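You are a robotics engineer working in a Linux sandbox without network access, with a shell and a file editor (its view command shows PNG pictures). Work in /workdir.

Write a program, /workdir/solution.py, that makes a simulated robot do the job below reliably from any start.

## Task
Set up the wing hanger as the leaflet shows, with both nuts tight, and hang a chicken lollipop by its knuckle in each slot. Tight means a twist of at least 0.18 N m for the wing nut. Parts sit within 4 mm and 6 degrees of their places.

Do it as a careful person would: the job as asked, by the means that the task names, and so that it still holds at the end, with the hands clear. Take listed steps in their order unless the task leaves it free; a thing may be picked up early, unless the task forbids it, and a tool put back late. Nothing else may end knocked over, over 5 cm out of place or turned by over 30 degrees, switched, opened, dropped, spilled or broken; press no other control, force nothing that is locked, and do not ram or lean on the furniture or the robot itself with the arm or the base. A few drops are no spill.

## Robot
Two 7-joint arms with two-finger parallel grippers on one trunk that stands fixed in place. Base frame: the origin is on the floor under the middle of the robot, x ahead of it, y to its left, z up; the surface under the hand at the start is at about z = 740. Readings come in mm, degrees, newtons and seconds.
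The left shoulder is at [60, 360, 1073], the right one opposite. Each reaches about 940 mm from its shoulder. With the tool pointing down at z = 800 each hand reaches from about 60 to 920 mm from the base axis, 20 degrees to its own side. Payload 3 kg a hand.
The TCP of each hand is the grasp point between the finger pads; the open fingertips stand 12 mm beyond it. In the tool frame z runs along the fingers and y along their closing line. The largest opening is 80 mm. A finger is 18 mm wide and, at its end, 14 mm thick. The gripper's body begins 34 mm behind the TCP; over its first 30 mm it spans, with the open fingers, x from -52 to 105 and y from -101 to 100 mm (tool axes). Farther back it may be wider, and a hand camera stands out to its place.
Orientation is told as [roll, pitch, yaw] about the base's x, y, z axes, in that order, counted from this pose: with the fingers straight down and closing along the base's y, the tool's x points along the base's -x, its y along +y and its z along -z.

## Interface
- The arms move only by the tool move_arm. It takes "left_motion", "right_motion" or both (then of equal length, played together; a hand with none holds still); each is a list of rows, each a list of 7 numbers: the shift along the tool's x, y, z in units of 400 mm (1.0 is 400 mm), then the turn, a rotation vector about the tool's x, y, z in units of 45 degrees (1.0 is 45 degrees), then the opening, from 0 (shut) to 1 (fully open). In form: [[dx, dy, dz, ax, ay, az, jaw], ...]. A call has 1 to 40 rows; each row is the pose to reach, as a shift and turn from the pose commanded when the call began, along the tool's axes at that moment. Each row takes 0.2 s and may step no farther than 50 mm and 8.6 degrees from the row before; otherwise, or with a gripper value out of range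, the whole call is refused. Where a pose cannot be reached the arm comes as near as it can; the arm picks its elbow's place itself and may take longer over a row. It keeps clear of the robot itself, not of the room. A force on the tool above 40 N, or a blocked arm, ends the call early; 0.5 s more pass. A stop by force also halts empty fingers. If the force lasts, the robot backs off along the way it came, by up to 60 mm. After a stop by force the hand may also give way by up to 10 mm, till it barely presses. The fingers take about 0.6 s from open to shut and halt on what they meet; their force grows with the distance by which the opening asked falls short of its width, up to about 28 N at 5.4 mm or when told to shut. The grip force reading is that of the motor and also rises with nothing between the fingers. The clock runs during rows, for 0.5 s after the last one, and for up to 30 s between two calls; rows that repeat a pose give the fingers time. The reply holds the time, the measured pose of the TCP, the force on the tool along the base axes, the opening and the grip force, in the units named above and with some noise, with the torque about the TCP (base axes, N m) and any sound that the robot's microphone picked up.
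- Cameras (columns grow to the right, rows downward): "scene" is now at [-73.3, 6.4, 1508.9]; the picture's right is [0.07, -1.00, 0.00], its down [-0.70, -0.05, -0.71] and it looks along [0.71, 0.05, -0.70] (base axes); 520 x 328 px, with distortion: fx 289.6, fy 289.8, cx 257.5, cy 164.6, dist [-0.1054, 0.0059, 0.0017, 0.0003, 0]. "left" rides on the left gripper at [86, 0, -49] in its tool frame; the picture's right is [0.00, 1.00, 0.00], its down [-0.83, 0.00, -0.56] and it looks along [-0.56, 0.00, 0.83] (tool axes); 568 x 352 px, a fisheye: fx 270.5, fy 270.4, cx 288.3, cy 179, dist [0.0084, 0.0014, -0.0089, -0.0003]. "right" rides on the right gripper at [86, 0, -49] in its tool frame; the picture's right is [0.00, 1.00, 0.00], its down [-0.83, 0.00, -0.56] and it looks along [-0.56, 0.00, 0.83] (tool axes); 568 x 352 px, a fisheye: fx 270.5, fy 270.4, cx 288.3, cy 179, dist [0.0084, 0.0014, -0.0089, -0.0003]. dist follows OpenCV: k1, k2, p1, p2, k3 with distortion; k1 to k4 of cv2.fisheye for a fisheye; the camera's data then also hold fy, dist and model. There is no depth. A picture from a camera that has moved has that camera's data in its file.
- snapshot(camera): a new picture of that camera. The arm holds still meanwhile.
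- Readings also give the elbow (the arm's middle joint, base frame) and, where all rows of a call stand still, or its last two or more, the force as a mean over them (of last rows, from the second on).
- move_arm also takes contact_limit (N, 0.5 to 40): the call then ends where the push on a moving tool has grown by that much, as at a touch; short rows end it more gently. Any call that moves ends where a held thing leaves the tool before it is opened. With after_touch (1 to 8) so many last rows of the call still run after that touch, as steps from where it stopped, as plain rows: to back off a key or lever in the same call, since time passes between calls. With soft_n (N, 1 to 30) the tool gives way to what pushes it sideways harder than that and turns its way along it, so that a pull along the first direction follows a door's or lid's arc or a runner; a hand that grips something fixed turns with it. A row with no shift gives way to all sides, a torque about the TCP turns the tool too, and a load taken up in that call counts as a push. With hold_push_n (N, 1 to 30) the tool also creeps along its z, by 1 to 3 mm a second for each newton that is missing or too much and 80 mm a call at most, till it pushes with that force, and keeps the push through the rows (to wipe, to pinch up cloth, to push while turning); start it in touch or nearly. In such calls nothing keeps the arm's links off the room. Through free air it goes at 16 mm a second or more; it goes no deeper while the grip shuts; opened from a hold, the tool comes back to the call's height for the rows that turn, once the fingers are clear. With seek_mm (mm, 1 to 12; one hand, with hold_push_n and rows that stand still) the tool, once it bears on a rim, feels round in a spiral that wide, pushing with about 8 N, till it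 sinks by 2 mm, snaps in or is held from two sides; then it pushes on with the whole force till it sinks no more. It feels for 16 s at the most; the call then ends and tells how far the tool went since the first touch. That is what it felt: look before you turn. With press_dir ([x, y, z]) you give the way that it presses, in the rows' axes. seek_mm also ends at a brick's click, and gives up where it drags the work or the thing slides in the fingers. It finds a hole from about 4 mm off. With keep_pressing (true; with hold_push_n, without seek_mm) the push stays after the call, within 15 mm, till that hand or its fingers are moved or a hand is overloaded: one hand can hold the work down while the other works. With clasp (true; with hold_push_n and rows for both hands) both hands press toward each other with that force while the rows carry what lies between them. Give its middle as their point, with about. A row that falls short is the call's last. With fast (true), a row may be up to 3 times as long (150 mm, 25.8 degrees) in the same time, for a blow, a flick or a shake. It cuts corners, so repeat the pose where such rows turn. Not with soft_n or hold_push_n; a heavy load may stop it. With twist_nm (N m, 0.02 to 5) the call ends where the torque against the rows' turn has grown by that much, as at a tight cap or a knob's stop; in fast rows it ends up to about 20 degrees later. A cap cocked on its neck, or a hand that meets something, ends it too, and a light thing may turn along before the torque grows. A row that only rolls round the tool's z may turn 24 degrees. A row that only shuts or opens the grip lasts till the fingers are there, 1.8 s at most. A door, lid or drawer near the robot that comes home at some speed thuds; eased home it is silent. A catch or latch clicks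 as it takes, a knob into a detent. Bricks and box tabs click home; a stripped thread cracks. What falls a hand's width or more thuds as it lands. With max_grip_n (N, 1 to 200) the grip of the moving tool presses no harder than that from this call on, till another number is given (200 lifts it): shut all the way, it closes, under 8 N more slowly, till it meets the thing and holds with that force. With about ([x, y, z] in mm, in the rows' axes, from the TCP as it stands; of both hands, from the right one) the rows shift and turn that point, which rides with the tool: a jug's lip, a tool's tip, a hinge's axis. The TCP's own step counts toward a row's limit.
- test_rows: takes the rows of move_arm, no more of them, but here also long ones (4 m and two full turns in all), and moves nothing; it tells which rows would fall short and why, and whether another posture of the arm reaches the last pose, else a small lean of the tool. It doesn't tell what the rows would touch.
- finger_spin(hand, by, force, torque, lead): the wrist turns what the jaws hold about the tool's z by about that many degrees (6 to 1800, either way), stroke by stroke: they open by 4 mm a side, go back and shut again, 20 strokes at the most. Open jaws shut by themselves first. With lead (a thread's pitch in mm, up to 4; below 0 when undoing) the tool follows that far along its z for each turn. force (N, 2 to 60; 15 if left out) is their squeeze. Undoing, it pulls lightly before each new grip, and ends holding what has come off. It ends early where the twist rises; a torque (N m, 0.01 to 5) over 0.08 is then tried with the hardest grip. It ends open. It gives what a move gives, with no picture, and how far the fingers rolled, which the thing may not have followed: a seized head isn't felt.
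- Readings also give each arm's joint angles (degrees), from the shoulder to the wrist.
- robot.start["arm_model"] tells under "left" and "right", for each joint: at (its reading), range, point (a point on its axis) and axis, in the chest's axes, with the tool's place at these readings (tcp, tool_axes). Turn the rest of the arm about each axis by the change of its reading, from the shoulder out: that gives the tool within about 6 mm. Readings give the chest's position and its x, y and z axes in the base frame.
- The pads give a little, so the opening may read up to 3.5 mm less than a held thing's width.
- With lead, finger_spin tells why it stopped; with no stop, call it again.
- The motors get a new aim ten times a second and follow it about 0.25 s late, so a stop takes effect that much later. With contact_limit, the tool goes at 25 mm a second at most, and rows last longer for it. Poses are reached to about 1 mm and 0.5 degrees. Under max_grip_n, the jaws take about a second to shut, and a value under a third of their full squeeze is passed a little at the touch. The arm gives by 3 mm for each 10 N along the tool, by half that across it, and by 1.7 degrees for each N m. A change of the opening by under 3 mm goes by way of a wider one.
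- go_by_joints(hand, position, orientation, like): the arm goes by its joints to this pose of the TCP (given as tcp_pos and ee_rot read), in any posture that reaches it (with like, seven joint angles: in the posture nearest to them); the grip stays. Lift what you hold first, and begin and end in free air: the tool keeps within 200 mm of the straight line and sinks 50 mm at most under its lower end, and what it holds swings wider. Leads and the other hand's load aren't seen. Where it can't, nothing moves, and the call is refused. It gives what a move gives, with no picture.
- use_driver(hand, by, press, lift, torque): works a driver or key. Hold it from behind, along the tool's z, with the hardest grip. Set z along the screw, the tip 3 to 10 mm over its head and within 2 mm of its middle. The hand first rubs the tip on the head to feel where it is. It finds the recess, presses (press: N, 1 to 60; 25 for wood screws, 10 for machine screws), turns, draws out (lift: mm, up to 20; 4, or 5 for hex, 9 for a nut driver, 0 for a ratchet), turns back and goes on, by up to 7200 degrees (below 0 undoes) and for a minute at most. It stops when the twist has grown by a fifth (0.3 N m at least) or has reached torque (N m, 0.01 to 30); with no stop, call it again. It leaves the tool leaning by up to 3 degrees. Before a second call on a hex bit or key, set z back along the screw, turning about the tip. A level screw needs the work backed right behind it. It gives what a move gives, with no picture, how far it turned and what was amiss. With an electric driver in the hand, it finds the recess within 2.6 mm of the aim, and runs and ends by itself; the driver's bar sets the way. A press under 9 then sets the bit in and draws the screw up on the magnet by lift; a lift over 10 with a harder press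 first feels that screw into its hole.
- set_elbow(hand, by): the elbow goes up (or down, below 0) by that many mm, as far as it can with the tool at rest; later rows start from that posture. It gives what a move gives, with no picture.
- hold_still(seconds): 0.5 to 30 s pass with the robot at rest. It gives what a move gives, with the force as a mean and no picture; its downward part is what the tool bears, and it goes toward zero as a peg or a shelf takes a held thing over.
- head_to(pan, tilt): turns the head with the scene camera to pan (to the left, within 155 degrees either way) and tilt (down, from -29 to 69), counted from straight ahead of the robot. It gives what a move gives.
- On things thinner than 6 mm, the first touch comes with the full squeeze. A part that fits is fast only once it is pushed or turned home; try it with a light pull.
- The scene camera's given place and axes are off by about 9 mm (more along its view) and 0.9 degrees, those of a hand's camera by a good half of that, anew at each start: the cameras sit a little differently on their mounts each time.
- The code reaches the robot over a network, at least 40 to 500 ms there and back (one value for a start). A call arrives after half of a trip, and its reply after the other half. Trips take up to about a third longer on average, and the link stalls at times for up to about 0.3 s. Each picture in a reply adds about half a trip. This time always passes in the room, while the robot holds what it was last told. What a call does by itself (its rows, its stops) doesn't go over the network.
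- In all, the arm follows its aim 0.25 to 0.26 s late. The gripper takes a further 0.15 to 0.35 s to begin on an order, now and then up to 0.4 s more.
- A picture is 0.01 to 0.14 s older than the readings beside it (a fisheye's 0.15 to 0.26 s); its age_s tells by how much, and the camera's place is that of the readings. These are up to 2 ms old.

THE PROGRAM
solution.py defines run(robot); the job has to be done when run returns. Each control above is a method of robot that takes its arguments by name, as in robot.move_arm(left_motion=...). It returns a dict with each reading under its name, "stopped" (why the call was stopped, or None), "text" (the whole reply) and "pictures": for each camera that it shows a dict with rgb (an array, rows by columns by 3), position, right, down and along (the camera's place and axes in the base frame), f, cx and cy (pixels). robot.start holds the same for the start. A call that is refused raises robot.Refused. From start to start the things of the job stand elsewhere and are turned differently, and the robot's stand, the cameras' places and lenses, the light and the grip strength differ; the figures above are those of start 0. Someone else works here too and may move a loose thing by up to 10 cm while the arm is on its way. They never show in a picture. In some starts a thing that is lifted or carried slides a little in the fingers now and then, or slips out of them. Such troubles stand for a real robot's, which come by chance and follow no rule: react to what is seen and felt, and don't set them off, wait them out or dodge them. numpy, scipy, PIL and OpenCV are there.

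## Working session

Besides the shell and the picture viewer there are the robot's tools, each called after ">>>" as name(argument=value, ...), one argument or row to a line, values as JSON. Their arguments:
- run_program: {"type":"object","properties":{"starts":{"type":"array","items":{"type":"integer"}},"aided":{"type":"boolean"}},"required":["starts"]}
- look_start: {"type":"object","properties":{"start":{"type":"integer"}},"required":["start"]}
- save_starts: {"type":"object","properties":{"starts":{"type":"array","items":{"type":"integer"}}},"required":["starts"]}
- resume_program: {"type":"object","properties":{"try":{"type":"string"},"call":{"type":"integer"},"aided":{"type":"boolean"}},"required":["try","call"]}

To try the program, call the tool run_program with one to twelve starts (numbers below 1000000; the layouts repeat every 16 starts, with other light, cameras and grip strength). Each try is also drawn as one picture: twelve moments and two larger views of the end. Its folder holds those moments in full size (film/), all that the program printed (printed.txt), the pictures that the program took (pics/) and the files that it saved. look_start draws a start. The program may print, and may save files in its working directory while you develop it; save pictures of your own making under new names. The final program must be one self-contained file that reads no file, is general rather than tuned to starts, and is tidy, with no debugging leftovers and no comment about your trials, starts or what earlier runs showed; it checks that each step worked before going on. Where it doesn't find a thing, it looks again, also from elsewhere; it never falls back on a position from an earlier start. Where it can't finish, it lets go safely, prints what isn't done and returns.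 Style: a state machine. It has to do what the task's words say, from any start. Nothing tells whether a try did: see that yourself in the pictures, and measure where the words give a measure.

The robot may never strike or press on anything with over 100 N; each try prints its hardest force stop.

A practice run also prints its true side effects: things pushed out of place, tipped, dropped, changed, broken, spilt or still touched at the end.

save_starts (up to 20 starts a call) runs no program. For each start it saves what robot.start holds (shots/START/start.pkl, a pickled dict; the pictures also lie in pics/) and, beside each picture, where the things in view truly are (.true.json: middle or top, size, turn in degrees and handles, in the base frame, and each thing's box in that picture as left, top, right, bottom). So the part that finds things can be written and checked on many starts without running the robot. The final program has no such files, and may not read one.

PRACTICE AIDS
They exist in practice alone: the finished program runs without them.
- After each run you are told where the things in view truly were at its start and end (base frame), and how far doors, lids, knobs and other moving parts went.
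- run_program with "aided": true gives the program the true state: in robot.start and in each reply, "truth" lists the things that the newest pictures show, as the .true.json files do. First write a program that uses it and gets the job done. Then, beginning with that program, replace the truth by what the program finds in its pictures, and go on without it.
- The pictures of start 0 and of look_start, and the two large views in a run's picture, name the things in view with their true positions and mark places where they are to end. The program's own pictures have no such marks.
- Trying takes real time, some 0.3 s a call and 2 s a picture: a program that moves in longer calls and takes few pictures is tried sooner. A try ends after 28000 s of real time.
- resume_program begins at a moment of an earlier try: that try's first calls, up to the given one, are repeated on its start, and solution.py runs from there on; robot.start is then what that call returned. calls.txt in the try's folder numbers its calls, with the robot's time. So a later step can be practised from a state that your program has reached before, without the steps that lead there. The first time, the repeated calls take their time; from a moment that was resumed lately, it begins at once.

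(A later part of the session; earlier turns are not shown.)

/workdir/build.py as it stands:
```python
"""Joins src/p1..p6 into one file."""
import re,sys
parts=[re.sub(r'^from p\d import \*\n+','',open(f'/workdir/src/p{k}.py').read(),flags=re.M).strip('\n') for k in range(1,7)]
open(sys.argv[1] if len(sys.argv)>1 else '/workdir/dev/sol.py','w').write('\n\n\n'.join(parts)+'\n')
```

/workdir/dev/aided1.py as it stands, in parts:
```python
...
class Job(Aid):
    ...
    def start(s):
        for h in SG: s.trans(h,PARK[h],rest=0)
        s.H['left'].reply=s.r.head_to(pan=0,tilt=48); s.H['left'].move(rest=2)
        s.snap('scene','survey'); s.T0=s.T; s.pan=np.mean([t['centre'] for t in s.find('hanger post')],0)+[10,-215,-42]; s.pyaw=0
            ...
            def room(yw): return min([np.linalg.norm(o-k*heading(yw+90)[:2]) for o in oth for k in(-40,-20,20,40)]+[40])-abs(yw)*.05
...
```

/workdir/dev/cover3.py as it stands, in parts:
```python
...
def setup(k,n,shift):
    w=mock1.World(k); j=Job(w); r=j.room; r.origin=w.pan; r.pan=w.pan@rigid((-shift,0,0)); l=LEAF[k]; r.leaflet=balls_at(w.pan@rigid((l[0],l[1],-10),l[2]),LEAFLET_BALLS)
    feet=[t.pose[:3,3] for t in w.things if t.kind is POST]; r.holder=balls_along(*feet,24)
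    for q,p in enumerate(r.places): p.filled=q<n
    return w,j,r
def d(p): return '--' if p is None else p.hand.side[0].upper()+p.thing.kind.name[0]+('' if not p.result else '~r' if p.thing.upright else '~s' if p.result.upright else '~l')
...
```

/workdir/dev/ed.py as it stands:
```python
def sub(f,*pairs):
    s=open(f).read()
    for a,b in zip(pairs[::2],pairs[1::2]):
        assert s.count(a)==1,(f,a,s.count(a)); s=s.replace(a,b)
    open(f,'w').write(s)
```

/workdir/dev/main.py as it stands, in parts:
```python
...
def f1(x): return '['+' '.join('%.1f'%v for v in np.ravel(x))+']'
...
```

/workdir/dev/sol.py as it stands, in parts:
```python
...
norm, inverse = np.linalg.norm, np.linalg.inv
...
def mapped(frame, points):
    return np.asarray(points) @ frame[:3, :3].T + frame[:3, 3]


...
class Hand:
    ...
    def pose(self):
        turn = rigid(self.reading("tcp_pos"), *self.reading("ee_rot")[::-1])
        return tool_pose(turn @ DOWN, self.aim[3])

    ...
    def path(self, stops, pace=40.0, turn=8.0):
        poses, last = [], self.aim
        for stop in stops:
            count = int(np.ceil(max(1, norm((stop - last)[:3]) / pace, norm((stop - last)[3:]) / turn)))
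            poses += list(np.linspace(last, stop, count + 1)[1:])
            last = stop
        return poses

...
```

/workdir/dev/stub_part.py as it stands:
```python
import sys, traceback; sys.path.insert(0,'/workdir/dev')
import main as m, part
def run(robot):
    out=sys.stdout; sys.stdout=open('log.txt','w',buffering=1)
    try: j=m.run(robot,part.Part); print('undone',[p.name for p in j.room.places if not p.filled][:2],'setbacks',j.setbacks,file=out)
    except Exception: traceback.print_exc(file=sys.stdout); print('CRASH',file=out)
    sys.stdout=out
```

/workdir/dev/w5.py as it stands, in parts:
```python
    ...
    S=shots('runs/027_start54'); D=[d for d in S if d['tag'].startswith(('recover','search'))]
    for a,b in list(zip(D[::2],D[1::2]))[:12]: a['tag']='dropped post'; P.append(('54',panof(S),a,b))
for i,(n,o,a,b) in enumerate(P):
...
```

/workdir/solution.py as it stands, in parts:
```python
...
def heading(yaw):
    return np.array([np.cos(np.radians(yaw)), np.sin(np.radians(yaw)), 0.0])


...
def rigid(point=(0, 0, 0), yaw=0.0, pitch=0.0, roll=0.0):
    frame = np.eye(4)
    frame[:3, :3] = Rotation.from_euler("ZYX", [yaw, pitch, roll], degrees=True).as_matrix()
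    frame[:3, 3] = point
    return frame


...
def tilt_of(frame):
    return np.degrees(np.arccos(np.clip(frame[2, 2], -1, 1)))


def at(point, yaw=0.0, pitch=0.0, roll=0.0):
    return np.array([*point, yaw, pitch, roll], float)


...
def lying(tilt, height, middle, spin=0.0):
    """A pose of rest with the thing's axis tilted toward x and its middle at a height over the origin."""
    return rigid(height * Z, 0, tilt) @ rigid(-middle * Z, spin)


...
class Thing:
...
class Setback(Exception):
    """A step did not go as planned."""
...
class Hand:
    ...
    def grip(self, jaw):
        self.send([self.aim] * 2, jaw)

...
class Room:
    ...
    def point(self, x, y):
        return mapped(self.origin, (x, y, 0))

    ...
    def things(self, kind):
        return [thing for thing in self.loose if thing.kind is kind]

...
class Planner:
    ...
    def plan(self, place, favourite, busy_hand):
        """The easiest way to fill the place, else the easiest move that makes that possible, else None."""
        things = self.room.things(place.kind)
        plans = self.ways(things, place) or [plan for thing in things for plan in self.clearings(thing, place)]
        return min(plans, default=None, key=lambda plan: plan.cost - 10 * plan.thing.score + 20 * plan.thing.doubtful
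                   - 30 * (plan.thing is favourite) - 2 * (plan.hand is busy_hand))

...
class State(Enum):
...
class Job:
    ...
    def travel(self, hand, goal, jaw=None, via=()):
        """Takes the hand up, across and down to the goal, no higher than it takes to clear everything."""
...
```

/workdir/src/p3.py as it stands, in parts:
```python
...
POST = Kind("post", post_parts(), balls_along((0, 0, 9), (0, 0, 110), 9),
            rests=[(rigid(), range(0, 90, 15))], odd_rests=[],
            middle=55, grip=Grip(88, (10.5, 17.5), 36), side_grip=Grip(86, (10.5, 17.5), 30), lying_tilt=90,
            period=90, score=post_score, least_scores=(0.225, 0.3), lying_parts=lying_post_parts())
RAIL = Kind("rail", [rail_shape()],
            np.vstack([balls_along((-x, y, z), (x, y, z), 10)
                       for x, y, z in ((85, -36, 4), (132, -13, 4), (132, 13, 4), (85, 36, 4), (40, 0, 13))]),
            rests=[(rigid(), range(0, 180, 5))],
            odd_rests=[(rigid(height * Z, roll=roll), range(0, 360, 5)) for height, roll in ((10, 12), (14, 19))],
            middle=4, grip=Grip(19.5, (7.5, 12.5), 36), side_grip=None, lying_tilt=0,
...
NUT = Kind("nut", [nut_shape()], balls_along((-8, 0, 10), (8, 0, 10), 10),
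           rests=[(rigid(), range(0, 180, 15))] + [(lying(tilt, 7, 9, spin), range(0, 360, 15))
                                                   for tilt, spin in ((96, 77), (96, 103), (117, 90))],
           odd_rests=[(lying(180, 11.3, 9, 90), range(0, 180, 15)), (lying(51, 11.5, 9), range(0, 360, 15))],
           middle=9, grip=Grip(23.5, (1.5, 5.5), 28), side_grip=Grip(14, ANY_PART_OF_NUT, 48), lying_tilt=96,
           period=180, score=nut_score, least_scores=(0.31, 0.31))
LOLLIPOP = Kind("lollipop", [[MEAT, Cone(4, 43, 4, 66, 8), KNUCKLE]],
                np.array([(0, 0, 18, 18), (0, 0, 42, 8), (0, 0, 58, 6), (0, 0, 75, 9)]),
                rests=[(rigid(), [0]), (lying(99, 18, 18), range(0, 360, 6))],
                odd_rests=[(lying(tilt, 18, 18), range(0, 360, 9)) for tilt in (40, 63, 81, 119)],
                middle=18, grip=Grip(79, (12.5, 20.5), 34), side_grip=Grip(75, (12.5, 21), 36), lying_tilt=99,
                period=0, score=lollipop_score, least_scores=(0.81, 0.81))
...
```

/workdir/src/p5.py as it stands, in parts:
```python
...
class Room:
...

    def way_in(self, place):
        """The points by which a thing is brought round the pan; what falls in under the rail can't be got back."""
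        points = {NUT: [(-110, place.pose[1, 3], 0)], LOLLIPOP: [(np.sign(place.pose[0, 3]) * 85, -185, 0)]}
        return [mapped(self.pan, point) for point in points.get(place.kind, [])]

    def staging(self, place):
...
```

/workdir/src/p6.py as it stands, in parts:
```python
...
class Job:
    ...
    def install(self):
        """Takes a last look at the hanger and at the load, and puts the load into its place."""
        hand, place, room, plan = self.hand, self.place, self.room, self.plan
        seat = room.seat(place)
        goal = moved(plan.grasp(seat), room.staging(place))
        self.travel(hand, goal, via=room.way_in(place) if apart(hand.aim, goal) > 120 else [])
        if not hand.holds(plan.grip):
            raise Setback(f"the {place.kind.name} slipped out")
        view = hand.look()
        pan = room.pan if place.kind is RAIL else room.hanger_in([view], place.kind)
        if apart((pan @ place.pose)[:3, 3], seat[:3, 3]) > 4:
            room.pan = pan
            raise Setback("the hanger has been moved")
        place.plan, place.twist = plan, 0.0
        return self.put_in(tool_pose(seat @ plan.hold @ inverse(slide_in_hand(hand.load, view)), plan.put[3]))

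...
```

```bash
cd /workdir; python3 - <<'E'
import sys; sys.path.insert(0,'dev')
from ed import sub
sub('src/p5.py','''    def way_in(self, place):
        """The points by which a thing is brought round the pan; what falls in under the rail can't be got back."""
        points = {NUT: [(-110, place.pose[1, 3], 0)], LOLLIPOP: [(np.sign(place.pose[0, 3]) * 85, -185, 0)]}
        return [mapped(self.pan, point) for point in points.get(place.kind, [])]
''','''    def way_in(self, place, start):
        """The points by which a thing is brought round the pan; what falls in under the rail can't be got back."""
        if place.kind in (POST, RAIL):
            points = []
        elif place.pose[0, 3] > 0:
            points = [(85, -185, 0)]
        else:
            beside = place.kind is LOLLIPOP and mapped(inverse(self.pan), start[:3])[0] > -105
            points = [(-105, -185, 0)] * int(beside) + [(-110, place.pose[1, 3], 0)]
        return [mapped(self.pan, point) for point in points]
''')
sub('src/p6.py','room.way_in(place)','room.way_in(place, hand.aim)')
E
python3 build.py; export OMP_NUM_THREADS=1 OPENBLAS_NUM_THREADS=1; sed -i 's/\[:12\]: a/[:4]: a/' dev/w5.py; (python3 dev/w5.py post 0 2 > /tmp/a.txt & python3 dev/w5.py post 1 2 > /tmp/b.txt; wait); cat /tmp/a.txt /tmp/b.txt; cat dev/cover3.py; sed -n 1,200p dev/main.py | cut -c1-200 | head -70
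```

```text
53 dropp ['0.53 err 1.3 tilt 89/90', '0.26 err 1.3 tilt 0/0', '0.23 err 130.2 tilt 100/0 at [ 77.7 108.5   4.6]'] | true [(90, 7), (0, 58)] 12s
53 dropp ['0.40 err 0.9 tilt 0/0'] | true [(90, 7), (0, 78)] 2s
55 dropp ['0.50 err 0.9 tilt 89/90', '0.30 err 1.4 tilt 0/0'] | true [(90, 7), (0, 58)] 9s
55 dropp ['0.40 err 16.7 tilt 89/90'] | true [(90, 7)] 10s
56 dropp ['0.48 err 1.4 tilt 89/90'] | true [(90, 7)] 8s
56 dropp ['0.38 err 1.1 tilt 0/0', '0.24 err 114.6 tilt 0/90 at [-78.3  93.   58.9]'] | true [(0, 78)] 2s
58 dropp ['0.53 err 1.5 tilt 89/90', '0.29 err 1.0 tilt 0/0'] | true [(90, 7), (0, 58)] 8s
58 dropp ['0.43 err 1.2 tilt 0/0'] | true [(90, 7), (0, 78)] 2s
60 dropp ['0.53 err 1.5 tilt 89/90'] | true [(90, 7)] 11s
60 dropp ['0.38 err 1.2 tilt 0/0'] | true [(0, 78)] 2s
54 dropp ['0.51 err 0.7 tilt 90/90', '0.41 err 1.4 tilt 0/0'] | true [(90, 11)] 9s
54 dropp ['0.35 err 16.4 tilt 94/90'] | true [] 7s
53 close ['0.54 err 1.9 tilt 89/90'] | true [(90, 7)] 7s
53 close ['0.39 err 1.0 tilt 0/0'] | true [(0, 78)] 1s
55 close ['0.54 err 1.0 tilt 89/90'] | true [(90, 7)] 7s
55 close ['0.45 err 2.5 tilt 90/90'] | true [(90, 7)] 7s
56 close ['0.48 err 1.6 tilt 89/90'] | true [(90, 7)] 5s
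56 close ['0.38 err 1.3 tilt 0/0'] | true [(0, 78)] 1s
58 close ['0.55 err 2.2 tilt 89/90'] | true [(90, 7)] 6s
58 close ['0.46 err 1.2 tilt 0/0'] | true [(0, 78)] 1s
60 close ['0.55 err 2.5 tilt 89/90'] | true [(90, 7)] 6s
60 close ['0.42 err 1.0 tilt 0/0'] | true [(0, 78)] 1s
54 dropp [] | true [] 7s
54 dropp [] | true [] 8s
import sys; sys.path[:0]=['/workdir/dev']
import sol,mock1,time; from sol import *
LEAF={2:(158,48,-9),14:(158,84,0),15:(146,-6,0),5:(122,-30,0),10:(170,-18,9),12:(140,96,-3),1:(152,-84,-3),6:(176,-6,-6),7:(164,78,-9),0:(150,0,10),4:(150,0,0)}
def setup(k,n,shift):
    w=mock1.World(k); j=Job(w); r=j.room; r.origin=w.pan; r.pan=w.pan@rigid((-shift,0,0)); l=LEAF[k]; r.leaflet=balls_at(w.pan@rigid((l[0],l[1],-10),l[2]),LEAFLET_BALLS)
    feet=[t.pose[:3,3] for t in w.things if t.kind is POST]; r.holder=balls_along(*feet,24)
    for q,p in enumerate(r.places): p.filled=q<n
    return w,j,r
def d(p): return '--' if p is None else p.hand.side[0].upper()+p.thing.kind.name[0]+('' if not p.result else '~r' if p.thing.upright else '~s' if p.result.upright else '~l')
if sys.argv[1]=='96':
    w,j,r=setup(0,4,0)
    for a in range(0,360,45):
        r.loose=[t for t in w.things if t.kind is LOLLIPOP]+[Thing(NUT,rigid((637,-107,750),a)@NUT.rests[1][0],.5)]; o=[]; t0=time.time()
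        for _ in range(8):
            p=j.planner.plan(r.places[4],None,None); o.append(d(p))
            if p is None or not p.result: break
            r.loose.remove(p.thing); r.loose.append(p.result)
        print(a,o,'%.0fs'%(time.time()-t0),flush=True)
else:
  for k in eval(sys.argv[1]):
    o=[]
    for kind,n,x,z,rest in ((LOLLIPOP,12,103,750,lying(74,18,18)),(LOLLIPOP,12,85,750,rigid()),(LOLLIPOP,12,120,740,rigid(yaw=90)@lying(99,18,18)),(NUT,4,88,750,rigid(yaw=60)@NUT.rests[1][0]),(NUT,4,118,740,rigid(yaw=200)@NUT.rests[1][0])):
        w,j,r=setup(k,n,115)
        for y in (69,-69):
            r.loose=[Thing(kind,rigid((w.pan[0,3]+x,w.pan[1,3]+y,z))@rest,1)]; o.append(d(j.planner.plan(r.places[n],None,None)))
        o.append('|')
    print(k,w.pan[:2,3],LEAF[k][0],*o,flush=True)
"""Dev-only: runs the job with logging against the truth (the job itself never reads it)."""
import sys,time; sys.path[:0]=['/workdir/dev']
import sol; from sol import *
from rec import Rec
NM={'post':('hanger post',58.5),'rail':('slotted rail',11),'nut':('wing nut',10),'lollipop':('chicken lollipop',42)}
def f1(x): return '['+' '.join('%.1f'%v for v in np.ravel(x))+']'
class Logged(Job):
    def __init__(s,robot):
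        super().__init__(robot); robot.job=s; s.all={}
        for st in State:
            if st is not State.DONE: setattr(s,st.name.lower(),s.wrap(st.name.lower()))
    def wrap(s,n):
        f=getattr(s,n)
        def g():
            s.robot.tag=n+' '+s.place.name
            if n not in('choose',): print('%.0fs [%d] %s'%(s.robot.last['time'],s.robot.calls,n.upper()),s.place.name if n in('examine','search') else '',s.desc() if n=='pick' else '')
            s.before(n); r=f(); s.after(n); return r
        return g
    def before(s,n): pass
    def desc(s):
        p=s.plan; return '%s %s %s > %s cost %.0f'%(p.hand.side,'' if not p.result else 'relay' if p.thing.upright else 'stand' if p.result.upright else 'lay',f1(p.pick),f1(p.put),p.cost)
    def true(s,kind,pose,T=None):
        nm,h=NM[kind.name]; c=mapped(pose,h*Z); T=[t for t in (s.robot.truth if T is None else T) if t['name']==nm]
        if not T: return None,None
        t=min(T,key=lambda t:norm(c-t['centre'])); return t,c-t['centre']
    def err(s,th):
        t,e=s.true(th.kind,th.pose)
        if t is None: return ''
        return 'err %s'%f1(e)+(' dyaw %.1f'%wrap(yaw_of(th.pose)-t['yaw'],th.kind.period) if th.kind.period and th.upright else '')+(' tilt %d/%d'%(tilt_of(th.pose),t['tilt']) if t['tilt']>1 or tilt_o
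    def after(s,n):
        r=s.room
        if n=='calibrate': print('  pan',f1(r.pan[:3,3]),'%.2f'%yaw_of(r.pan),[f1(h.mount) for h in s.hands],'leaflet',len(r.leaflet))
        if n=='survey':
            for k in FIRST_LOOKS: print('  ',k.name,[(int(t.middle[0]-r.pan[0,3]),int(t.middle[1]-r.pan[1,3]),round(float(t.score),2))+(() if t.upright else ('L%d'%bearing(t.pose[:3,2]),)) for t in r.
        if n=='examine': print('   score %.2f'%s.examined.score,s.err(s.examined))
        if n=='tighten': print('   twist %.2f'%s.place.twist)
def run(robot,cls=Logged):
    robot=Rec(robot); j=cls(robot); r=j.room; a0,h0,s0=r.at_place,r.hanger_in,sol.slide_in_hand
    def at_place(place,views):
        th=a0(place,views); k=place.kind; seat=r.seat(place); sh=[KNUCKLE] if k is LOLLIPOP else k.shape; t,e=j.true(k,seat)
        print('   at',k.name,'NO' if th is None else 'like %.2f miss %s'%(likeness(sh,views,th.pose)[0],f1(th.pose[:3,3]-seat[:3,3])),'' if t is None else 'true %s tilt %d'%(f1(-e),t['tilt'])); return
    def hanger_in(views,kind):
        p=h0(views,kind); T=[t for t in robot.truth if t['name'] in('drip pan','slotted rail') and abs(t['centre'][0]-p[0,3])<40]
        print('   hanger',len(views),'kept' if p is r.pan else 'moved '+f1((p-r.pan)[:2,3]),'%.1f'%yaw_of(p),' '.join('%s err %s'%(t['name'][-4:],f1(p[:2,3]-t['centre'][:2])) for t in T)); return p
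    def slide_in_hand(L,view):
        m=s0(L,view); t,e=j.true(L.kind,view.tool@L.pose); c=mapped(L.pose,NM[L.kind.name][1]*Z)
        print('   in hand:','' if m[0,3]==0 else 'SLID %s ry %.1f'%(f1(mapped(m,c)-c),Rotation.from_matrix(m[:3,:3]).as_rotvec(degrees=True)[1]),'' if t is None else 'true %s tilt %d'%(f1(-e@view.tool
    r.at_place,r.hanger_in,sol.slide_in_hand=at_place,hanger_in,slide_in_hand
    try: j.run()
    finally: sol.slide_in_hand=s0
    print('END %.0fs'%robot.last['time'],'calls',robot.calls,'pics',robot.n,'setbacks',j.setbacks); return j
```

```bash
cd /workdir; cat > dev/posts.py <<'E'
"""Dev-only: lets posts go over the pan, to exercise the recovery; ends after the posts."""
import main; from main import *
class Posts(Logged):
    dropped=()
    def choose(s):
        if s.room.places[1].filled or s.place.setbacks>6: return State.FINISH
        return super().choose()
    def pick(s):
        st=super().pick(); o=s.room.origin[:3,3]
        if abs(o[1]-60)>10 and s.place not in s.dropped and st is State.INSTALL:
            s.dropped+=(s.place,); h=s.hand; g=np.random.default_rng(int(round(o[0]/10)*100+round(o[1]/10))+len(s.dropped))
            y=g.uniform(-100,60) if len(s.dropped)==1 else g.uniform(135,190)
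            s.travel(h,at((s.room.point(g.uniform(-30,20),y)+150*Z),*s.plan.put[3:]))
            print('FORCED DROP',f1(h.pose)); h.grip(h.gap+10); h.grip(0); raise Setback('dropped')
        return st
    def after(s,n):
        super().after(n); o=s.room.origin[:3,3]
        if n in('recover','search','examine'):
            print('   true',[(f1(np.array(t['centre'])-o),t['yaw'],t['tilt']) for t in s.robot.truth if 'post' in t['name']])
            print('   seen',[(f1(mapped(t.pose,58.5*Z)-o),int(t.direction),int(tilt_of(t.pose)),round(float(t.score),2)) for t in s.room.things(POST)])
E
sed 's/part\.Part/posts.Posts/;s/as m, part/as m, posts/' dev/stub_part.py > dev/stub_posts.py; python3 build.py dev/final_046.py; cp dev/stub_posts.py solution.py
cat > dev/cover5.py <<'E'
import sys; sys.argv[1:1]=['[]']; sys.path[:0]=['/workdir/dev']
exec(open('/workdir/dev/cover3.py').read())
def height(p):
    x,y=np.abs(p[...,0]),np.abs(p[...,1]); h=np.where(p[...,0]>100,-10.,0.)
    h=np.where((x<65)&(y<150),np.where((x>62)|(y>147),18,4),h); h=np.where((x<11)&(np.abs(y-125)<11),32,h)
    return np.where((np.abs(p[...,0]+10)<52)&(np.abs(p[...,1]-215)<17),20,h)
def rest(x,y,yaw):
    s=np.arange(-50,68,1.); e=heading(yaw); n=heading(yaw+90); r=np.where(s>50,3,7)
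    H=np.max([height(np.array([x,y,0])+s[:,None]*e+(k*r)[:,None]*n) for k in (-1,-.5,0,.5,1)],0)+r
    z,t=min((np.max(H-s*np.sin(np.radians(t)))+1e-3*abs(t),t) for t in range(-30,31))
    return rigid((x,y,0),yaw)@lying(90-t,z,50),z,t
g=np.random.default_rng(1); bad=0; N=0
for k in eval(sys.argv[2]):
    for i in range(int(sys.argv[3])):
        w,j,r=setup(k,1,0); x,y,a=g.uniform(-70,70),g.uniform(-90,240),g.uniform(0,360); pose,z,t=rest(x,y,a)
        if z>27 or abs(t)>26: continue
        r.loose=[q for q in w.things if q.kind is not POST]+[Thing(POST,w.pan@pose,.5)]; o=[]; t0=time.time()
        for _ in range(5):
            p=j.planner.plan(r.places[1],None,None); o.append(d(p))
            if p is None or not p.result: break
            r.loose.remove(p.thing); r.loose.append(p.result)
        N+=1; bad+=p is None
        if p is None: print(k,w.pan[:2,3],'%d %d %d z%d t%d'%(x,y,a,z,t),o,'%.0fs'%(time.time()-t0),flush=True)
print(bad,'of',N)
E
export OMP_NUM_THREADS=1 OPENBLAS_NUM_THREADS=1; nohup python3 dev/cover5.py "[0,1,2,4,5,6,7,10,14,15]" 20 > /tmp/c5.txt 2>&1 &
```

```text
(no output)
```

>>> run_program(
  starts=[144,154,1,3,6],
  aided=true,
)

```text
start 144: the program ran to its end; ended at 254 s after 160 calls; force stops 0; side effects: none; picture: runs/046_start144/film.png
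truly, at the start (base frame, mm): hanger post middle [685.0, 275.0, 808.0], turned -90.0 degrees; hanger post middle [755.0, 275.0, 808.0], turned -90.0 degrees; slotted rail middle [580.0, 100.0, 761.0], turned -90.0 degrees; chicken lollipop middle [603.0, -252.0, 796.0], turned 78.0 degrees; chicken lollipop middle [629.0, -311.0, 792.0], turned 30.0 degrees; chicken lollipop middle [704.0, -250.0, 796.0], turned -90.0 degrees; chicken lollipop middle [735.0, -349.0, 782.0], turned -114.0 degrees; chicken lollipop middle [584.0, -121.0, 792.0], turned -141.0 degrees; chicken lollipop middle [637.0, -180.0, 796.0], turned -90.0 degrees; chicken lollipop middle [704.0, -180.0, 796.0], turned -90.0 degrees; chicken lollipop middle [775.0, -227.0, 796.0], turned -87.0 degrees; wing nut middle [542.0, 283.0, 760.0], turned -149.0 degrees; wing nut middle [615.0, 459.0, 747.0], turned 179.0 degrees; yellow prep board middle [670.0, 60.0, 755.0], turned -90.0 degrees; drip pan middle [730.0, 60.0, 766.0], turned -90.0 degrees
truly, at the end (base frame, mm): hanger post middle [730.0, -65.0, 812.0], turned -90.0 degrees; hanger post middle [729.0, 186.0, 812.0], turned -90.0 degrees; slotted rail middle [580.0, 100.0, 761.0], turned -90.0 degrees; chicken lollipop middle [603.0, -252.0, 796.0], turned 78.0 degrees; chicken lollipop middle [629.0, -311.0, 792.0], turned 30.0 degrees; chicken lollipop middle [704.0, -250.0, 796.0], turned -90.0 degrees; chicken lollipop middle [735.0, -349.0, 782.0], turned -114.0 degrees; chicken lollipop middle [584.0, -121.0, 792.0], turned -141.0 degrees; chicken lollipop middle [637.0, -180.0, 796.0], turned -90.0 degrees; chicken lollipop middle [704.0, -180.0, 796.0], turned -90.0 degrees; chicken lollipop middle [775.0, -227.0,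 796.0], turned -87.0 degrees; wing nut middle [542.0, 283.0, 760.0], turned -149.0 degrees; wing nut middle [615.0, 459.0, 747.0], turned 179.0 degrees
undone ['the rail', 'the right wing nut'] setbacks 0

start 154: the program ran to its end; ended at 269 s after 156 calls; force stops 0; side effects: none; picture: runs/046_start154/film.png
truly, at the start (base frame, mm): hanger post middle [535.0, 275.0, 808.0], turned -90.0 degrees; hanger post middle [605.0, 275.0, 808.0], turned -90.0 degrees; slotted rail middle [430.0, 100.0, 761.0], turned -90.0 degrees; chicken lollipop middle [412.0, -308.0, 792.0], turned 8.0 degrees; chicken lollipop middle [499.0, -310.0, 792.0], turned 12.0 degrees; chicken lollipop middle [588.0, -398.0, 754.0], turned 137.0 degrees; chicken lollipop middle [621.0, -250.0, 796.0], turned -90.0 degrees; chicken lollipop middle [420.0, -180.0, 796.0], turned -90.0 degrees; chicken lollipop middle [487.0, -180.0, 796.0], turned -90.0 degrees; chicken lollipop middle [559.0, -222.0, 796.0], turned 87.0 degrees; chicken lollipop middle [621.0, -180.0, 796.0], turned -90.0 degrees; wing nut middle [393.0, 307.0, 760.0], turned -79.0 degrees; wing nut middle [455.0, 339.0, 760.0], turned -159.0 degrees; drip pan middle [580.0, 60.0, 766.0], turned -90.0 degrees; yellow prep board middle [520.0, 60.0, 755.0], turned -90.0 degrees; steel dish middle [520.0, -215.0, 756.0], turned -90.0 degrees
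truly, at the end (base frame, mm): hanger post middle [580.0, -65.0, 812.0], turned -90.0 degrees; hanger post middle [580.0, 185.0, 812.0], turned -90.0 degrees; slotted rail middle [430.0, 100.0, 761.0], turned -90.0 degrees; chicken lollipop middle [412.0, -308.0, 792.0], turned 8.0 degrees; chicken lollipop middle [499.0, -310.0, 792.0], turned 12.0 degrees; chicken lollipop middle [588.0, -398.0, 754.0], turned 137.0 degrees; chicken lollipop middle [621.0, -250.0, 796.0], turned -90.0 degrees; chicken lollipop middle [420.0, -180.0, 796.0], turned -90.0 degrees; chicken lollipop middle [487.0, -180.0, 796.0], turned -90.0 degrees; chicken lollipop middle [559.0, -222.0, 796.0], turned 87.0 degrees; chicken lollipop middle [621.0, -180.0, 796.0], turned -90.0 degrees; wing nut middle [393.0, 307.0, 760.0], turned -79.0 degrees; wing nut middle [455.0, 339.0, 760.0], turned -159.0 degrees; steel dish middle [520.0, -215.0, 756.0], turned -90.0 degrees; yellow drumette middle [670.0, -449.0, 759.0], turned -2.0 degrees; brown drumette middle [670.0, -388.0, 758.0], turned -176.0 degrees
undone ['the rail', 'the right wing nut'] setbacks 0

start 1: the program ran to its end; ended at 637 s after 305 calls; force stops 0; side effects: none; picture: runs/046_start1/film.png
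truly, at the start (base frame, mm): hanger post middle [535.0, 225.0, 808.0], turned -90.0 degrees; hanger post middle [605.0, 225.0, 808.0], turned -90.0 degrees; slotted rail middle [394.0, 15.0, 761.0], turned -97.0 degrees; chicken lollipop middle [465.0, -393.0, 782.0], turned -35.0 degrees; chicken lollipop middle [485.0, -317.0, 796.0], turned -55.0 degrees; chicken lollipop middle [554.0, -300.0, 796.0], turned -90.0 degrees; chicken lollipop middle [623.0, -319.0, 796.0], turned 67.0 degrees; chicken lollipop middle [438.0, -235.0, 796.0], turned -74.0 degrees; chicken lollipop middle [496.0, -210.0, 796.0], turned 170.0 degrees; chicken lollipop middle [548.0, -245.0, 796.0], turned -87.0 degrees; chicken lollipop middle [569.0, -171.0, 792.0], turned -2.0 degrees; wing nut middle [361.0, 237.0, 760.0], turned -61.0 degrees; wing nut middle [381.0, 292.0, 760.0], turned -83.0 degrees; drip pan middle [580.0, 10.0, 766.0], turned -90.0 degrees; steel dish middle [520.0, -265.0, 756.0], turned -90.0 degrees; yellow prep board middle [520.0, 10.0, 755.0], turned -90.0 degrees
truly, at the end (base frame, mm): hanger post middle [580.0, -115.0, 812.0], turned -90.0 degrees; hanger post middle [533.0, 82.0, 761.0], turned -12.0 degrees; slotted rail middle [394.0, 15.0, 761.0], turned -97.0 degrees; chicken lollipop middle [465.0, -393.0, 782.0], turned -35.0 degrees; chicken lollipop middle [485.0, -317.0, 796.0], turned -55.0 degrees; chicken lollipop middle [554.0, -300.0, 796.0], turned -90.0 degrees; chicken lollipop middle [623.0, -319.0, 796.0], turned 67.0 degrees; chicken lollipop middle [438.0, -235.0, 796.0], turned -74.0 degrees; chicken lollipop middle [496.0, -210.0, 796.0], turned 170.0 degrees; chicken lollipop middle [548.0, -245.0, 796.0], turned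 -87.0 degrees; chicken lollipop middle [569.0, -171.0, 792.0], turned -2.0 degrees; wing nut middle [361.0, 237.0, 760.0], turned -61.0 degrees; wing nut middle [381.0, 292.0, 760.0], turned -83.0 degrees; steel dish middle [520.0, -265.0, 756.0], turned -90.0 degrees; yellow drumette middle [670.0, -499.0, 759.0], turned -2.0 degrees; brown drumette middle [670.0, -438.0, 758.0], turned -176.0 degrees
undone ['the left post', 'the rail'] setbacks 5

start 3: the program ran to its end; ended at 322 s after 210 calls; force stops 0; side effects: none; picture: runs/046_start3/film.png
truly, at the start (base frame, mm): hanger post middle [685.0, 225.0, 808.0], turned -90.0 degrees; hanger post middle [755.0, 225.0, 808.0], turned -90.0 degrees; slotted rail middle [580.0, 50.0, 761.0], turned -90.0 degrees; chicken lollipop middle [574.0, -362.0, 792.0], turned -45.0 degrees; chicken lollipop middle [637.0, -300.0, 796.0], turned -90.0 degrees; chicken lollipop middle [715.0, -358.0, 792.0], turned -138.0 degrees; chicken lollipop middle [787.0, -361.0, 792.0], turned -78.0 degrees; chicken lollipop middle [569.0, -230.0, 796.0], turned -90.0 degrees; chicken lollipop middle [599.0, -156.0, 792.0], turned 171.0 degrees; chicken lollipop middle [684.0, -220.0, 796.0], turned 149.0 degrees; chicken lollipop middle [760.0, -272.0, 796.0], turned 150.0 degrees; wing nut middle [536.0, 263.0, 760.0], turned 1.0 degrees; wing nut middle [494.0, 287.0, 750.0], turned -84.0 degrees; yellow prep board middle [670.0, 10.0, 755.0], turned -90.0 degrees; steel dish middle [670.0, -265.0, 756.0], turned -90.0 degrees; drip pan middle [730.0, 10.0, 766.0], turned -90.0 degrees
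truly, at the end (base frame, mm): hanger post middle [730.0, -115.0, 812.0], turned -90.0 degrees; hanger post middle [730.0, 135.0, 812.0], turned -90.0 degrees; slotted rail middle [580.0, 50.0, 761.0], turned -90.0 degrees; chicken lollipop middle [574.0, -362.0, 792.0], turned -45.0 degrees; chicken lollipop middle [637.0, -300.0, 796.0], turned -90.0 degrees; chicken lollipop middle [715.0, -358.0, 792.0], turned -137.0 degrees; chicken lollipop middle [787.0, -360.0, 792.0], turned -78.0 degrees; chicken lollipop middle [569.0, -230.0, 796.0], turned -90.0 degrees; chicken lollipop middle [599.0, -156.0, 792.0], turned 171.0 degrees; chicken lollipop middle [684.0, -220.0, 796.0], turned 149.0 degrees; chicken lollipop middle [760.0, -272.0, 796.0], turned 150.0 degrees; wing nut middle [536.0, 263.0, 760.0], turned 1.0 degrees; wing nut middle [494.0, 287.0, 750.0], turned -84.0 degrees; steel dish middle [670.0, -265.0, 756.0], turned -90.0 degrees
undone ['the rail', 'the right wing nut'] setbacks 2

start 6: the program ran to its end; ended at 312 s after 208 calls; force stops 0; side effects: none; picture: runs/046_start6/film.png
truly, at the start (base frame, mm): hanger post middle [635.0, 175.0, 808.0], turned -90.0 degrees; hanger post middle [705.0, 175.0, 808.0], turned -90.0 degrees; slotted rail middle [530.0, 0.0, 761.0], turned -90.0 degrees; chicken lollipop middle [441.0, -334.0, 782.0], turned -8.0 degrees; chicken lollipop middle [580.0, -311.0, 796.0], turned 74.0 degrees; chicken lollipop middle [654.0, -350.0, 796.0], turned -90.0 degrees; chicken lollipop middle [721.0, -350.0, 796.0], turned -90.0 degrees; chicken lollipop middle [520.0, -280.0, 796.0], turned -90.0 degrees; chicken lollipop middle [573.0, -221.0, 792.0], turned 109.0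 degrees; chicken lollipop middle [628.0, -212.0, 792.0], turned -80.0 degrees; chicken lollipop middle [721.0, -280.0, 796.0], turned -90.0 degrees; wing nut middle [471.0, 222.0, 760.0], turned -20.0 degrees; wing nut middle [469.0, 333.0, 760.0], turned -89.0 degrees; steel dish middle [620.0, -315.0, 756.0], turned -90.0 degrees; drip pan middle [680.0, -40.0, 766.0], turned -90.0 degrees; yellow prep board middle [620.0, -40.0, 755.0], turned -90.0 degrees
truly, at the end (base frame, mm): hanger post middle [680.0, -164.0, 812.0], turned -90.0 degrees; hanger post middle [680.0, 85.0, 812.0], turned -90.0 degrees; slotted rail middle [530.0, 0.0, 761.0], turned -90.0 degrees; chicken lollipop middle [441.0, -334.0, 782.0], turned -8.0 degrees; chicken lollipop middle [580.0, -311.0, 796.0], turned 74.0 degrees; chicken lollipop middle [654.0, -350.0, 796.0], turned -90.0 degrees; chicken lollipop middle [721.0, -350.0, 796.0], turned -90.0 degrees; chicken lollipop middle [520.0, -280.0, 796.0], turned -90.0 degrees; chicken lollipop middle [573.0, -221.0, 792.0], turned 109.0 degrees; chicken lollipop middle [628.0, -212.0, 792.0], turned -80.0 degrees; chicken lollipop middle [721.0, -280.0, 796.0], turned -90.0 degrees; wing nut middle [471.0, 222.0, 760.0], turned -20.0 degrees; wing nut middle [469.0, 333.0, 760.0], turned -89.0 degrees; steel dish middle [620.0, -315.0, 756.0], turned -90.0 degrees
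undone ['the rail', 'the right wing nut'] setbacks 2
```

```bash
cd /workdir; cp dev/final_046.py solution.py; cat /tmp/c5.txt; for d in runs/046_*; do echo == $d; awk '/FORCED|slipped|left the tool/{f=1} f' $d/log.txt | grep -v "REFUSED\|hanger [12]\|in hand\|TOUCH" | cut -c1-190; done
```

```text
0 [730.  60.] -66 158 193 z7 t0 ['--'] 0s
0 [730.  60.] -41 -3 270 z11 t0 ['--'] 0s
0 [730.  60.] -61 121 306 z25 t0 ['--'] 0s
0 [730.  60.] 40 -26 288 z18 t8 ['--'] 0s
1 [580.  10.] -39 120 289 z20 t-10 ['--'] 0s
1 [580.  10.] 64 -40 173 z25 t0 ['--'] 0s
1 [580.  10.] 46 -69 297 z21 t11 ['--'] 0s
1 [580.  10.] -46 33 114 z20 t11 ['--'] 0s
1 [580.  10.] 51 118 291 z25 t0 ['--'] 0s
1 [580.  10.] 69 -9 92 z25 t0 ['--'] 0s
1 [580.  10.] -59 -4 274 z25 t0 ['--'] 0s
2 [680. -40.] 65 42 106 z25 t0 ['--'] 0s
2 [680. -40.] 48 -48 264 z11 t0 ['--'] 0s
2 [680. -40.] -43 39 83 z11 t0 ['--'] 0s
4 [730. -90.] 34 56 75 z11 t0 ['--'] 0s
4 [730. -90.] 56 -84 109 z25 t0 ['--'] 0s
4 [730. -90.] 69 -3 305 z25 t0 ['--'] 0s
4 [730. -90.] 14 175 226 z26 t-1 ['--'] 0s
4 [730. -90.] -19 161 9 z19 t-13 ['--'] 0s
4 [730. -90.] -15 171 217 z26 t-1 ['--'] 0s
4 [730. -90.] -65 -28 242 z25 t0 ['--'] 0s
4 [730. -90.] 30 1 48 z18 t9 ['--'] 0s
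4 [730. -90.] -63 -32 69 z25 t0 ['--'] 0s
5 [580.  60.] -29 -57 266 z11 t0 ['--'] 0s
5 [580.  60.] -16 -83 29 z18 t-8 ['--'] 0s
5 [580.  60.] 45 -69 33 z21 t12 ['--'] 0s
5 [580.  60.] 59 115 42 z25 t0 ['--'] 0s
5 [580.  60.] 43 169 329 z26 t-2 ['--'] 0s
5 [580.  60.] 35 -68 59 z18 t9 ['--'] 0s
6 [680. -40.] 65 61 301 z25 t0 ['--'] 0s
6 [680. -40.] -60 -72 76 z25 t0 ['--'] 0s
6 [680. -40.] -63 -67 28 z25 t0 ['Rl~r', '--'] 1s
6 [680. -40.] 34 -48 290 z11 t0 ['--'] 0s
6 [680. -40.] 57 80 109 z25 t0 ['--'] 0s
7 [730.  10.] 46 -72 297 z21 t11 ['--'] 0s
7 [730.  10.] -10 -49 347 z11 t0 ['--'] 0s
7 [730.  10.] 26 184 128 z26 t2 ['--'] 0s
7 [730.  10.] 62 178 352 z7 t0 ['--'] 0s
7 [730.  10.] 68 43 107 z25 t0 ['--'] 0s
7 [730.  10.] 43 64 98 z11 t0 ['--'] 0s
7 [730.  10.] -29 222 346 z27 t0 ['--'] 0s
7 [730.  10.] -57 -20 357 z23 t-14 ['--'] 0s
10 [580.  60.] -3 174 231 z26 t-2 ['--'] 0s
10 [580.  60.] 7 215 0 z27 t0 ['--'] 0s
10 [580.  60.] -32 116 289 z19 t-10 ['--'] 0s
14 [680.  10.] -67 5 281 z25 t0 ['--'] 0s
14 [680.  10.] -67 -35 111 z25 t0 ['--'] 0s
14 [680.  10.] -40 95 280 z11 t0 ['--'] 0s
14 [680.  10.] 60 198 48 z7 t0 ['--'] 0s
14 [680.  10.] 40 132 151 z25 t0 ['--'] 0s
14 [680.  10.] -66 -34 269 z25 t0 ['--'] 0s
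14 [680.  10.] -58 13 91 z25 t0 ['--'] 0s
14 [680.  10.] 54 152 146 z25 t0 ['--'] 0s
14 [680.  10.] -24 221 347 z27 t0 ['--'] 0s
14 [680.  10.] 68 -75 297 z25 t0 ['--'] 0s
15 [680. 110.] 40 75 81 z11 t0 ['--'] 0s
15 [680. 110.] -45 181 108 z26 t2 ['--'] 0s
15 [680. 110.] -45 -66 26 z21 t-12 ['--'] 0s
15 [680. 110.] -60 -60 300 z25 t0 ['--'] 0s
15 [680. 110.] 2 -47 188 z15 t5 ['--'] 0s
15 [680. 110.] -9 197 138 z27 t0 ['--'] 0s
15 [680. 110.] 31 69 283 z11 t0 ['--'] 0s
15 [680. 110.] 45 21 248 z19 t-10 ['--'] 0s
63 of 173
== runs/046_start1
FORCED DROP [562.2 66.2 901.0 0.1 0.1 -0.1]
the right post: dropped
207s [116] RECOVER  
   true [('[-18.5 55.7 61.7]', -90.0, 0), ('[24.5 214.7 57.7]', -90.0, 0)]
   seen [('[25.1 215.0 58.5]', 0, 0, 0.45), ('[-18.2 55.7 62.5]', 0, 0, 0.46)]
227s [130] EXAMINE the right post 
   score 0.48 err [0.4 -0.3 0.8] dyaw -0.1
   true [('[-18.5 55.7 61.7]', -90.0, 0), ('[24.5 214.7 57.7]', -90.0, 0)]
   seen [('[25.1 215.0 58.5]', 0, 0, 0.45), ('[-18.2 55.5 62.5]', 0, 0, 0.48)]
233s [134] PICK  left  [562.4 65.7 842.3 -0.1 0.0 0.0] > [580.7 -114.7 842.3 0.1 0.0 0.0] cost 3
249s [145] INSTALL  
264s [155] CHECK  
   at post like 0.54 miss [-0.6 0.1 0.7] true [-0.6 -0.4 -0.8] tilt 0
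268s [159] EXAMINE the left post 
   score 0.46 err [0.3 0.3 0.8] dyaw 0.1
   true [('[-0.5 -125.3 61.7]', -90.0, 0), ('[24.5 214.7 57.7]', -90.0, 0)]
   seen [('[24.8 215.0 58.5]', 0, 0, 0.46)]
274s [164] PICK  left  [605.3 225.3 838.3 0.1 0.0 0.0] > [580.1 135.4 842.3 0.1 0.0 0.0] cost 4
FORCED DROP [566.2 150.0 898.4 0.2 -0.3 -0.2]
the left post: dropped
293s [176] RECOVER  
   true [('[-0.5 -125.3 61.7]', -90.0, 0), ('[-47.5 71.7 10.7]', -12.0, 90)]
   seen [('[-46.0 71.2 11.1]', -101, 90, 0.52)]
301s [183] SEARCH the left post 
the left post: no post is to be found within reach
437s [230] RECOVER  
   true [('[-0.5 -125.3 61.7]', -90.0, 0), ('[-47.5 71.7 10.7]', -12.0, 90)]
   seen [('[-46.5 71.4 11.6]', -101, 89, 0.56)]
451s [233] SEARCH the left post 
   true [('[-0.5 -125.3 61.7]', -90.0, 0), ('[-47.5 71.7 10.7]', -12.0, 90)]
   seen [('[-46.5 71.4 11.6]', -101, 89, 0.56), ('[-9.2 153.0 48.5]', 0, 0, 0.23)]
463s [243] EXAMINE the left post 
the left post: the post is not where it was seen
476s [247] RECOVER  
   true [('[-0.5 -125.3 61.7]', -90.0, 0), ('[-47.5 71.7 10.7]', -12.0, 90)]
   seen [('[-46.7 71.3 11.2]', -101, 90, 0.52)]
488s [254] SEARCH the left post 
the left post: no post is to be found within reach
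618s [299] RECOVER  
   true [('[-0.5 -125.3 61.7]', -90.0, 0), ('[-47.5 71.7 10.7]', -12.0, 90)]
   seen [('[-46.7 71.3 11.2]', -101, 90, 0.52)]
632s [302] FINISH  
Not done: the left post, the rail, the right wing nut, the left wing nut, the lollipop in far slot 1, the lollipop in far slot 2, the lollipop in far slot 3, the lollipop in far slot 4, the 
END 637s calls 305 pics 83 setbacks 5
== runs/046_start144
== runs/046_start154
== runs/046_start3
FORCED DROP [738.5 0.4 900.8 0.2 -12.0 -0.1]
the right post: dropped
197s [116] RECOVER  
   true [('[7.2 -10.4 61.7]', -90.0, 0), ('[24.2 214.6 57.7]', -90.0, 0)]
   seen [('[24.0 215.0 58.5]', 0, 0, 0.42), ('[7.3 -10.0 62.5]', 0, 0, 0.49)]
204s [123] EXAMINE the right post 
   score 0.49 err [-0.2 0.5 0.8] dyaw 0.3
   true [('[7.2 -10.4 61.7]', -90.0, 0), ('[24.2 214.6 57.7]', -90.0, 0)]
   seen [('[24.0 215.0 58.5]', 0, 0, 0.42), ('[7.0 -9.8 62.5]', 0, 0, 0.49)]
221s [133] PICK  right  [737.8 0.5 842.3 0.3 0.0 0.0] > [731.1 -114.6 842.3 0.2 0.0 0.0] cost 2
236s [144] INSTALL  
247s [152] CHECK  
   at post like 0.51 miss [0.6 0.3 -0.5] true [0.1 -0.2 -0.8] tilt 0
250s [156] EXAMINE the left post 
   score 0.45 err [0.1 -0.1 0.8] dyaw 0.2
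   true [('[-0.8 -125.4 61.7]', -90.0, 0), ('[24.2 214.6 57.7]', -90.0, 0)]
   seen [('[24.3 214.5 58.5]', 0, 0, 0.45)]
261s [164] PICK  left  [755.1 224.9 838.3 0.2 0.0 0.0] > [729.1 135.2 842.3 0.2 0.0 0.0] cost 4
FORCED DROP [721.5 187.7 899.2 0.4 0.1 -0.0]
the left post: dropped
278s [176] RECOVER  
   true [('[-0.8 -125.4 61.7]', -90.0, 0), ('[-9.8 177.6 57.7]', -90.0, 0)]
   seen [('[-9.8 177.5 58.5]', 0, 0, 0.46)]
285s [183] EXAMINE the left post 
   score 0.49 err [0.1 -0.2 0.8] dyaw 0.2
   true [('[-0.8 -125.4 61.7]', -90.0, 0), ('[-9.8 177.6 57.7]', -90.0, 0)]
   seen [('[-9.7 177.4 58.5]', 0, 0, 0.49)]
291s [187] PICK  left  [721.1 187.8 838.3 0.2 0.0 0.0] > [729.1 135.2 842.3 0.2 0.0 0.0] cost 2
304s [196] INSTALL  
313s [203] CHECK  
   at post like 0.53 miss [-0.2 -0.8 0.3] true [-0.3 -0.5 -0.8] tilt 0
316s [207] FINISH  
Not done: the rail, the right wing nut, the left wing nut, the lollipop in far slot 1, the lollipop in far slot 2, the lollipop in far slot 3, the lollipop in far slot 4, the lollipop in nea
END 322s calls 210 pics 51 setbacks 2
== runs/046_start6
FORCED DROP [668.5 -120.1 900.4 -0.4 0.1 -0.1]
the right post: dropped
188s [113] RECOVER  
   true [('[-11.9 -80.8 61.8]', -90.0, 0), ('[25.1 214.2 57.8]', -90.0, 0)]
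   seen [('[24.2 214.3 58.5]', 0, 0, 0.38), ('[-12.4 -80.6 62.5]', 0, 0, 0.48)]
195s [120] EXAMINE the right post 
   score 0.47 err [-0.3 0.4 0.7] dyaw -0.4
   true [('[-11.9 -80.8 61.8]', -90.0, 0), ('[25.1 214.2 57.8]', -90.0, 0)]
   seen [('[24.2 214.3 58.5]', 0, 0, 0.38), ('[-12.2 -80.5 62.5]', 0, 0, 0.47)]
201s [124] PICK  right  [667.7 -119.6 842.2 -0.4 0.0 0.0] > [679.5 -164.2 842.2 -0.2 0.0 0.0] cost 0
216s [135] INSTALL  
226s [143] CHECK  
   at post like 0.49 miss [0.1 0.3 0.5] true [0.4 0.1 -0.7] tilt 0
229s [147] EXAMINE the left post 
   score 0.41 err [-0.1 0.7 0.7] dyaw -0.6
   true [('[0.1 -124.8 61.8]', -90.0, 0), ('[25.1 214.2 57.8]', -90.0, 0)]
   seen [('[25.0 214.8 58.5]', 0, 0, 0.41)]
241s [155] PICK  left  [704.9 175.7 838.2 -0.6 0.0 0.0] > [679.7 85.9 842.2 -0.0 0.0 0.0] cost 4
FORCED DROP [651.8 136.2 900.9 -0.1 0.2 -0.0]
the left post: dropped
259s [168] RECOVER  
   true [('[0.1 -124.8 61.8]', -90.0, 0), ('[-27.9 175.2 57.8]', -90.0, 0)]
   seen [('[-27.9 176.0 58.5]', 0, 0, 0.44)]
267s [175] EXAMINE the left post 
   score 0.43 err [-0.4 0.5 0.7] dyaw 0.1
   true [('[0.1 -124.8 61.8]', -90.0, 0), ('[-27.9 175.2 57.8]', -90.0, 0)]
   seen [('[-28.3 175.7 58.5]', 0, 0, 0.43)]
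272s [179] PICK  left  [651.6 136.5 838.2 0.1 0.0 0.0] > [679.7 85.9 842.2 -0.0 0.0 0.0] cost 2
287s [190] INSTALL  
   [198] 299s l [680.6, 85.0, 842.3] [0.1, -0.2, -0.2] F [0.4, -0.3, 0.9] T [-0.01, -0.06, -0.03] gap 13.4 Ey 268.3 >> ['the left tool went since the first touch: [0.7, -0.6, -27.9]', 'stopp
302s [201] CHECK  
   at post like 0.45 miss [-0.0 -0.3 0.5] true [0.3 -1.1 -0.7] tilt 0
305s [205] FINISH  
Not done: the rail, the right wing nut, the left wing nut, the lollipop in far slot 1, the lollipop in far slot 2, the lollipop in far slot 3, the lollipop in far slot 4, the lollipop in nea
END 312s calls 208 pics 51 setbacks 2
```

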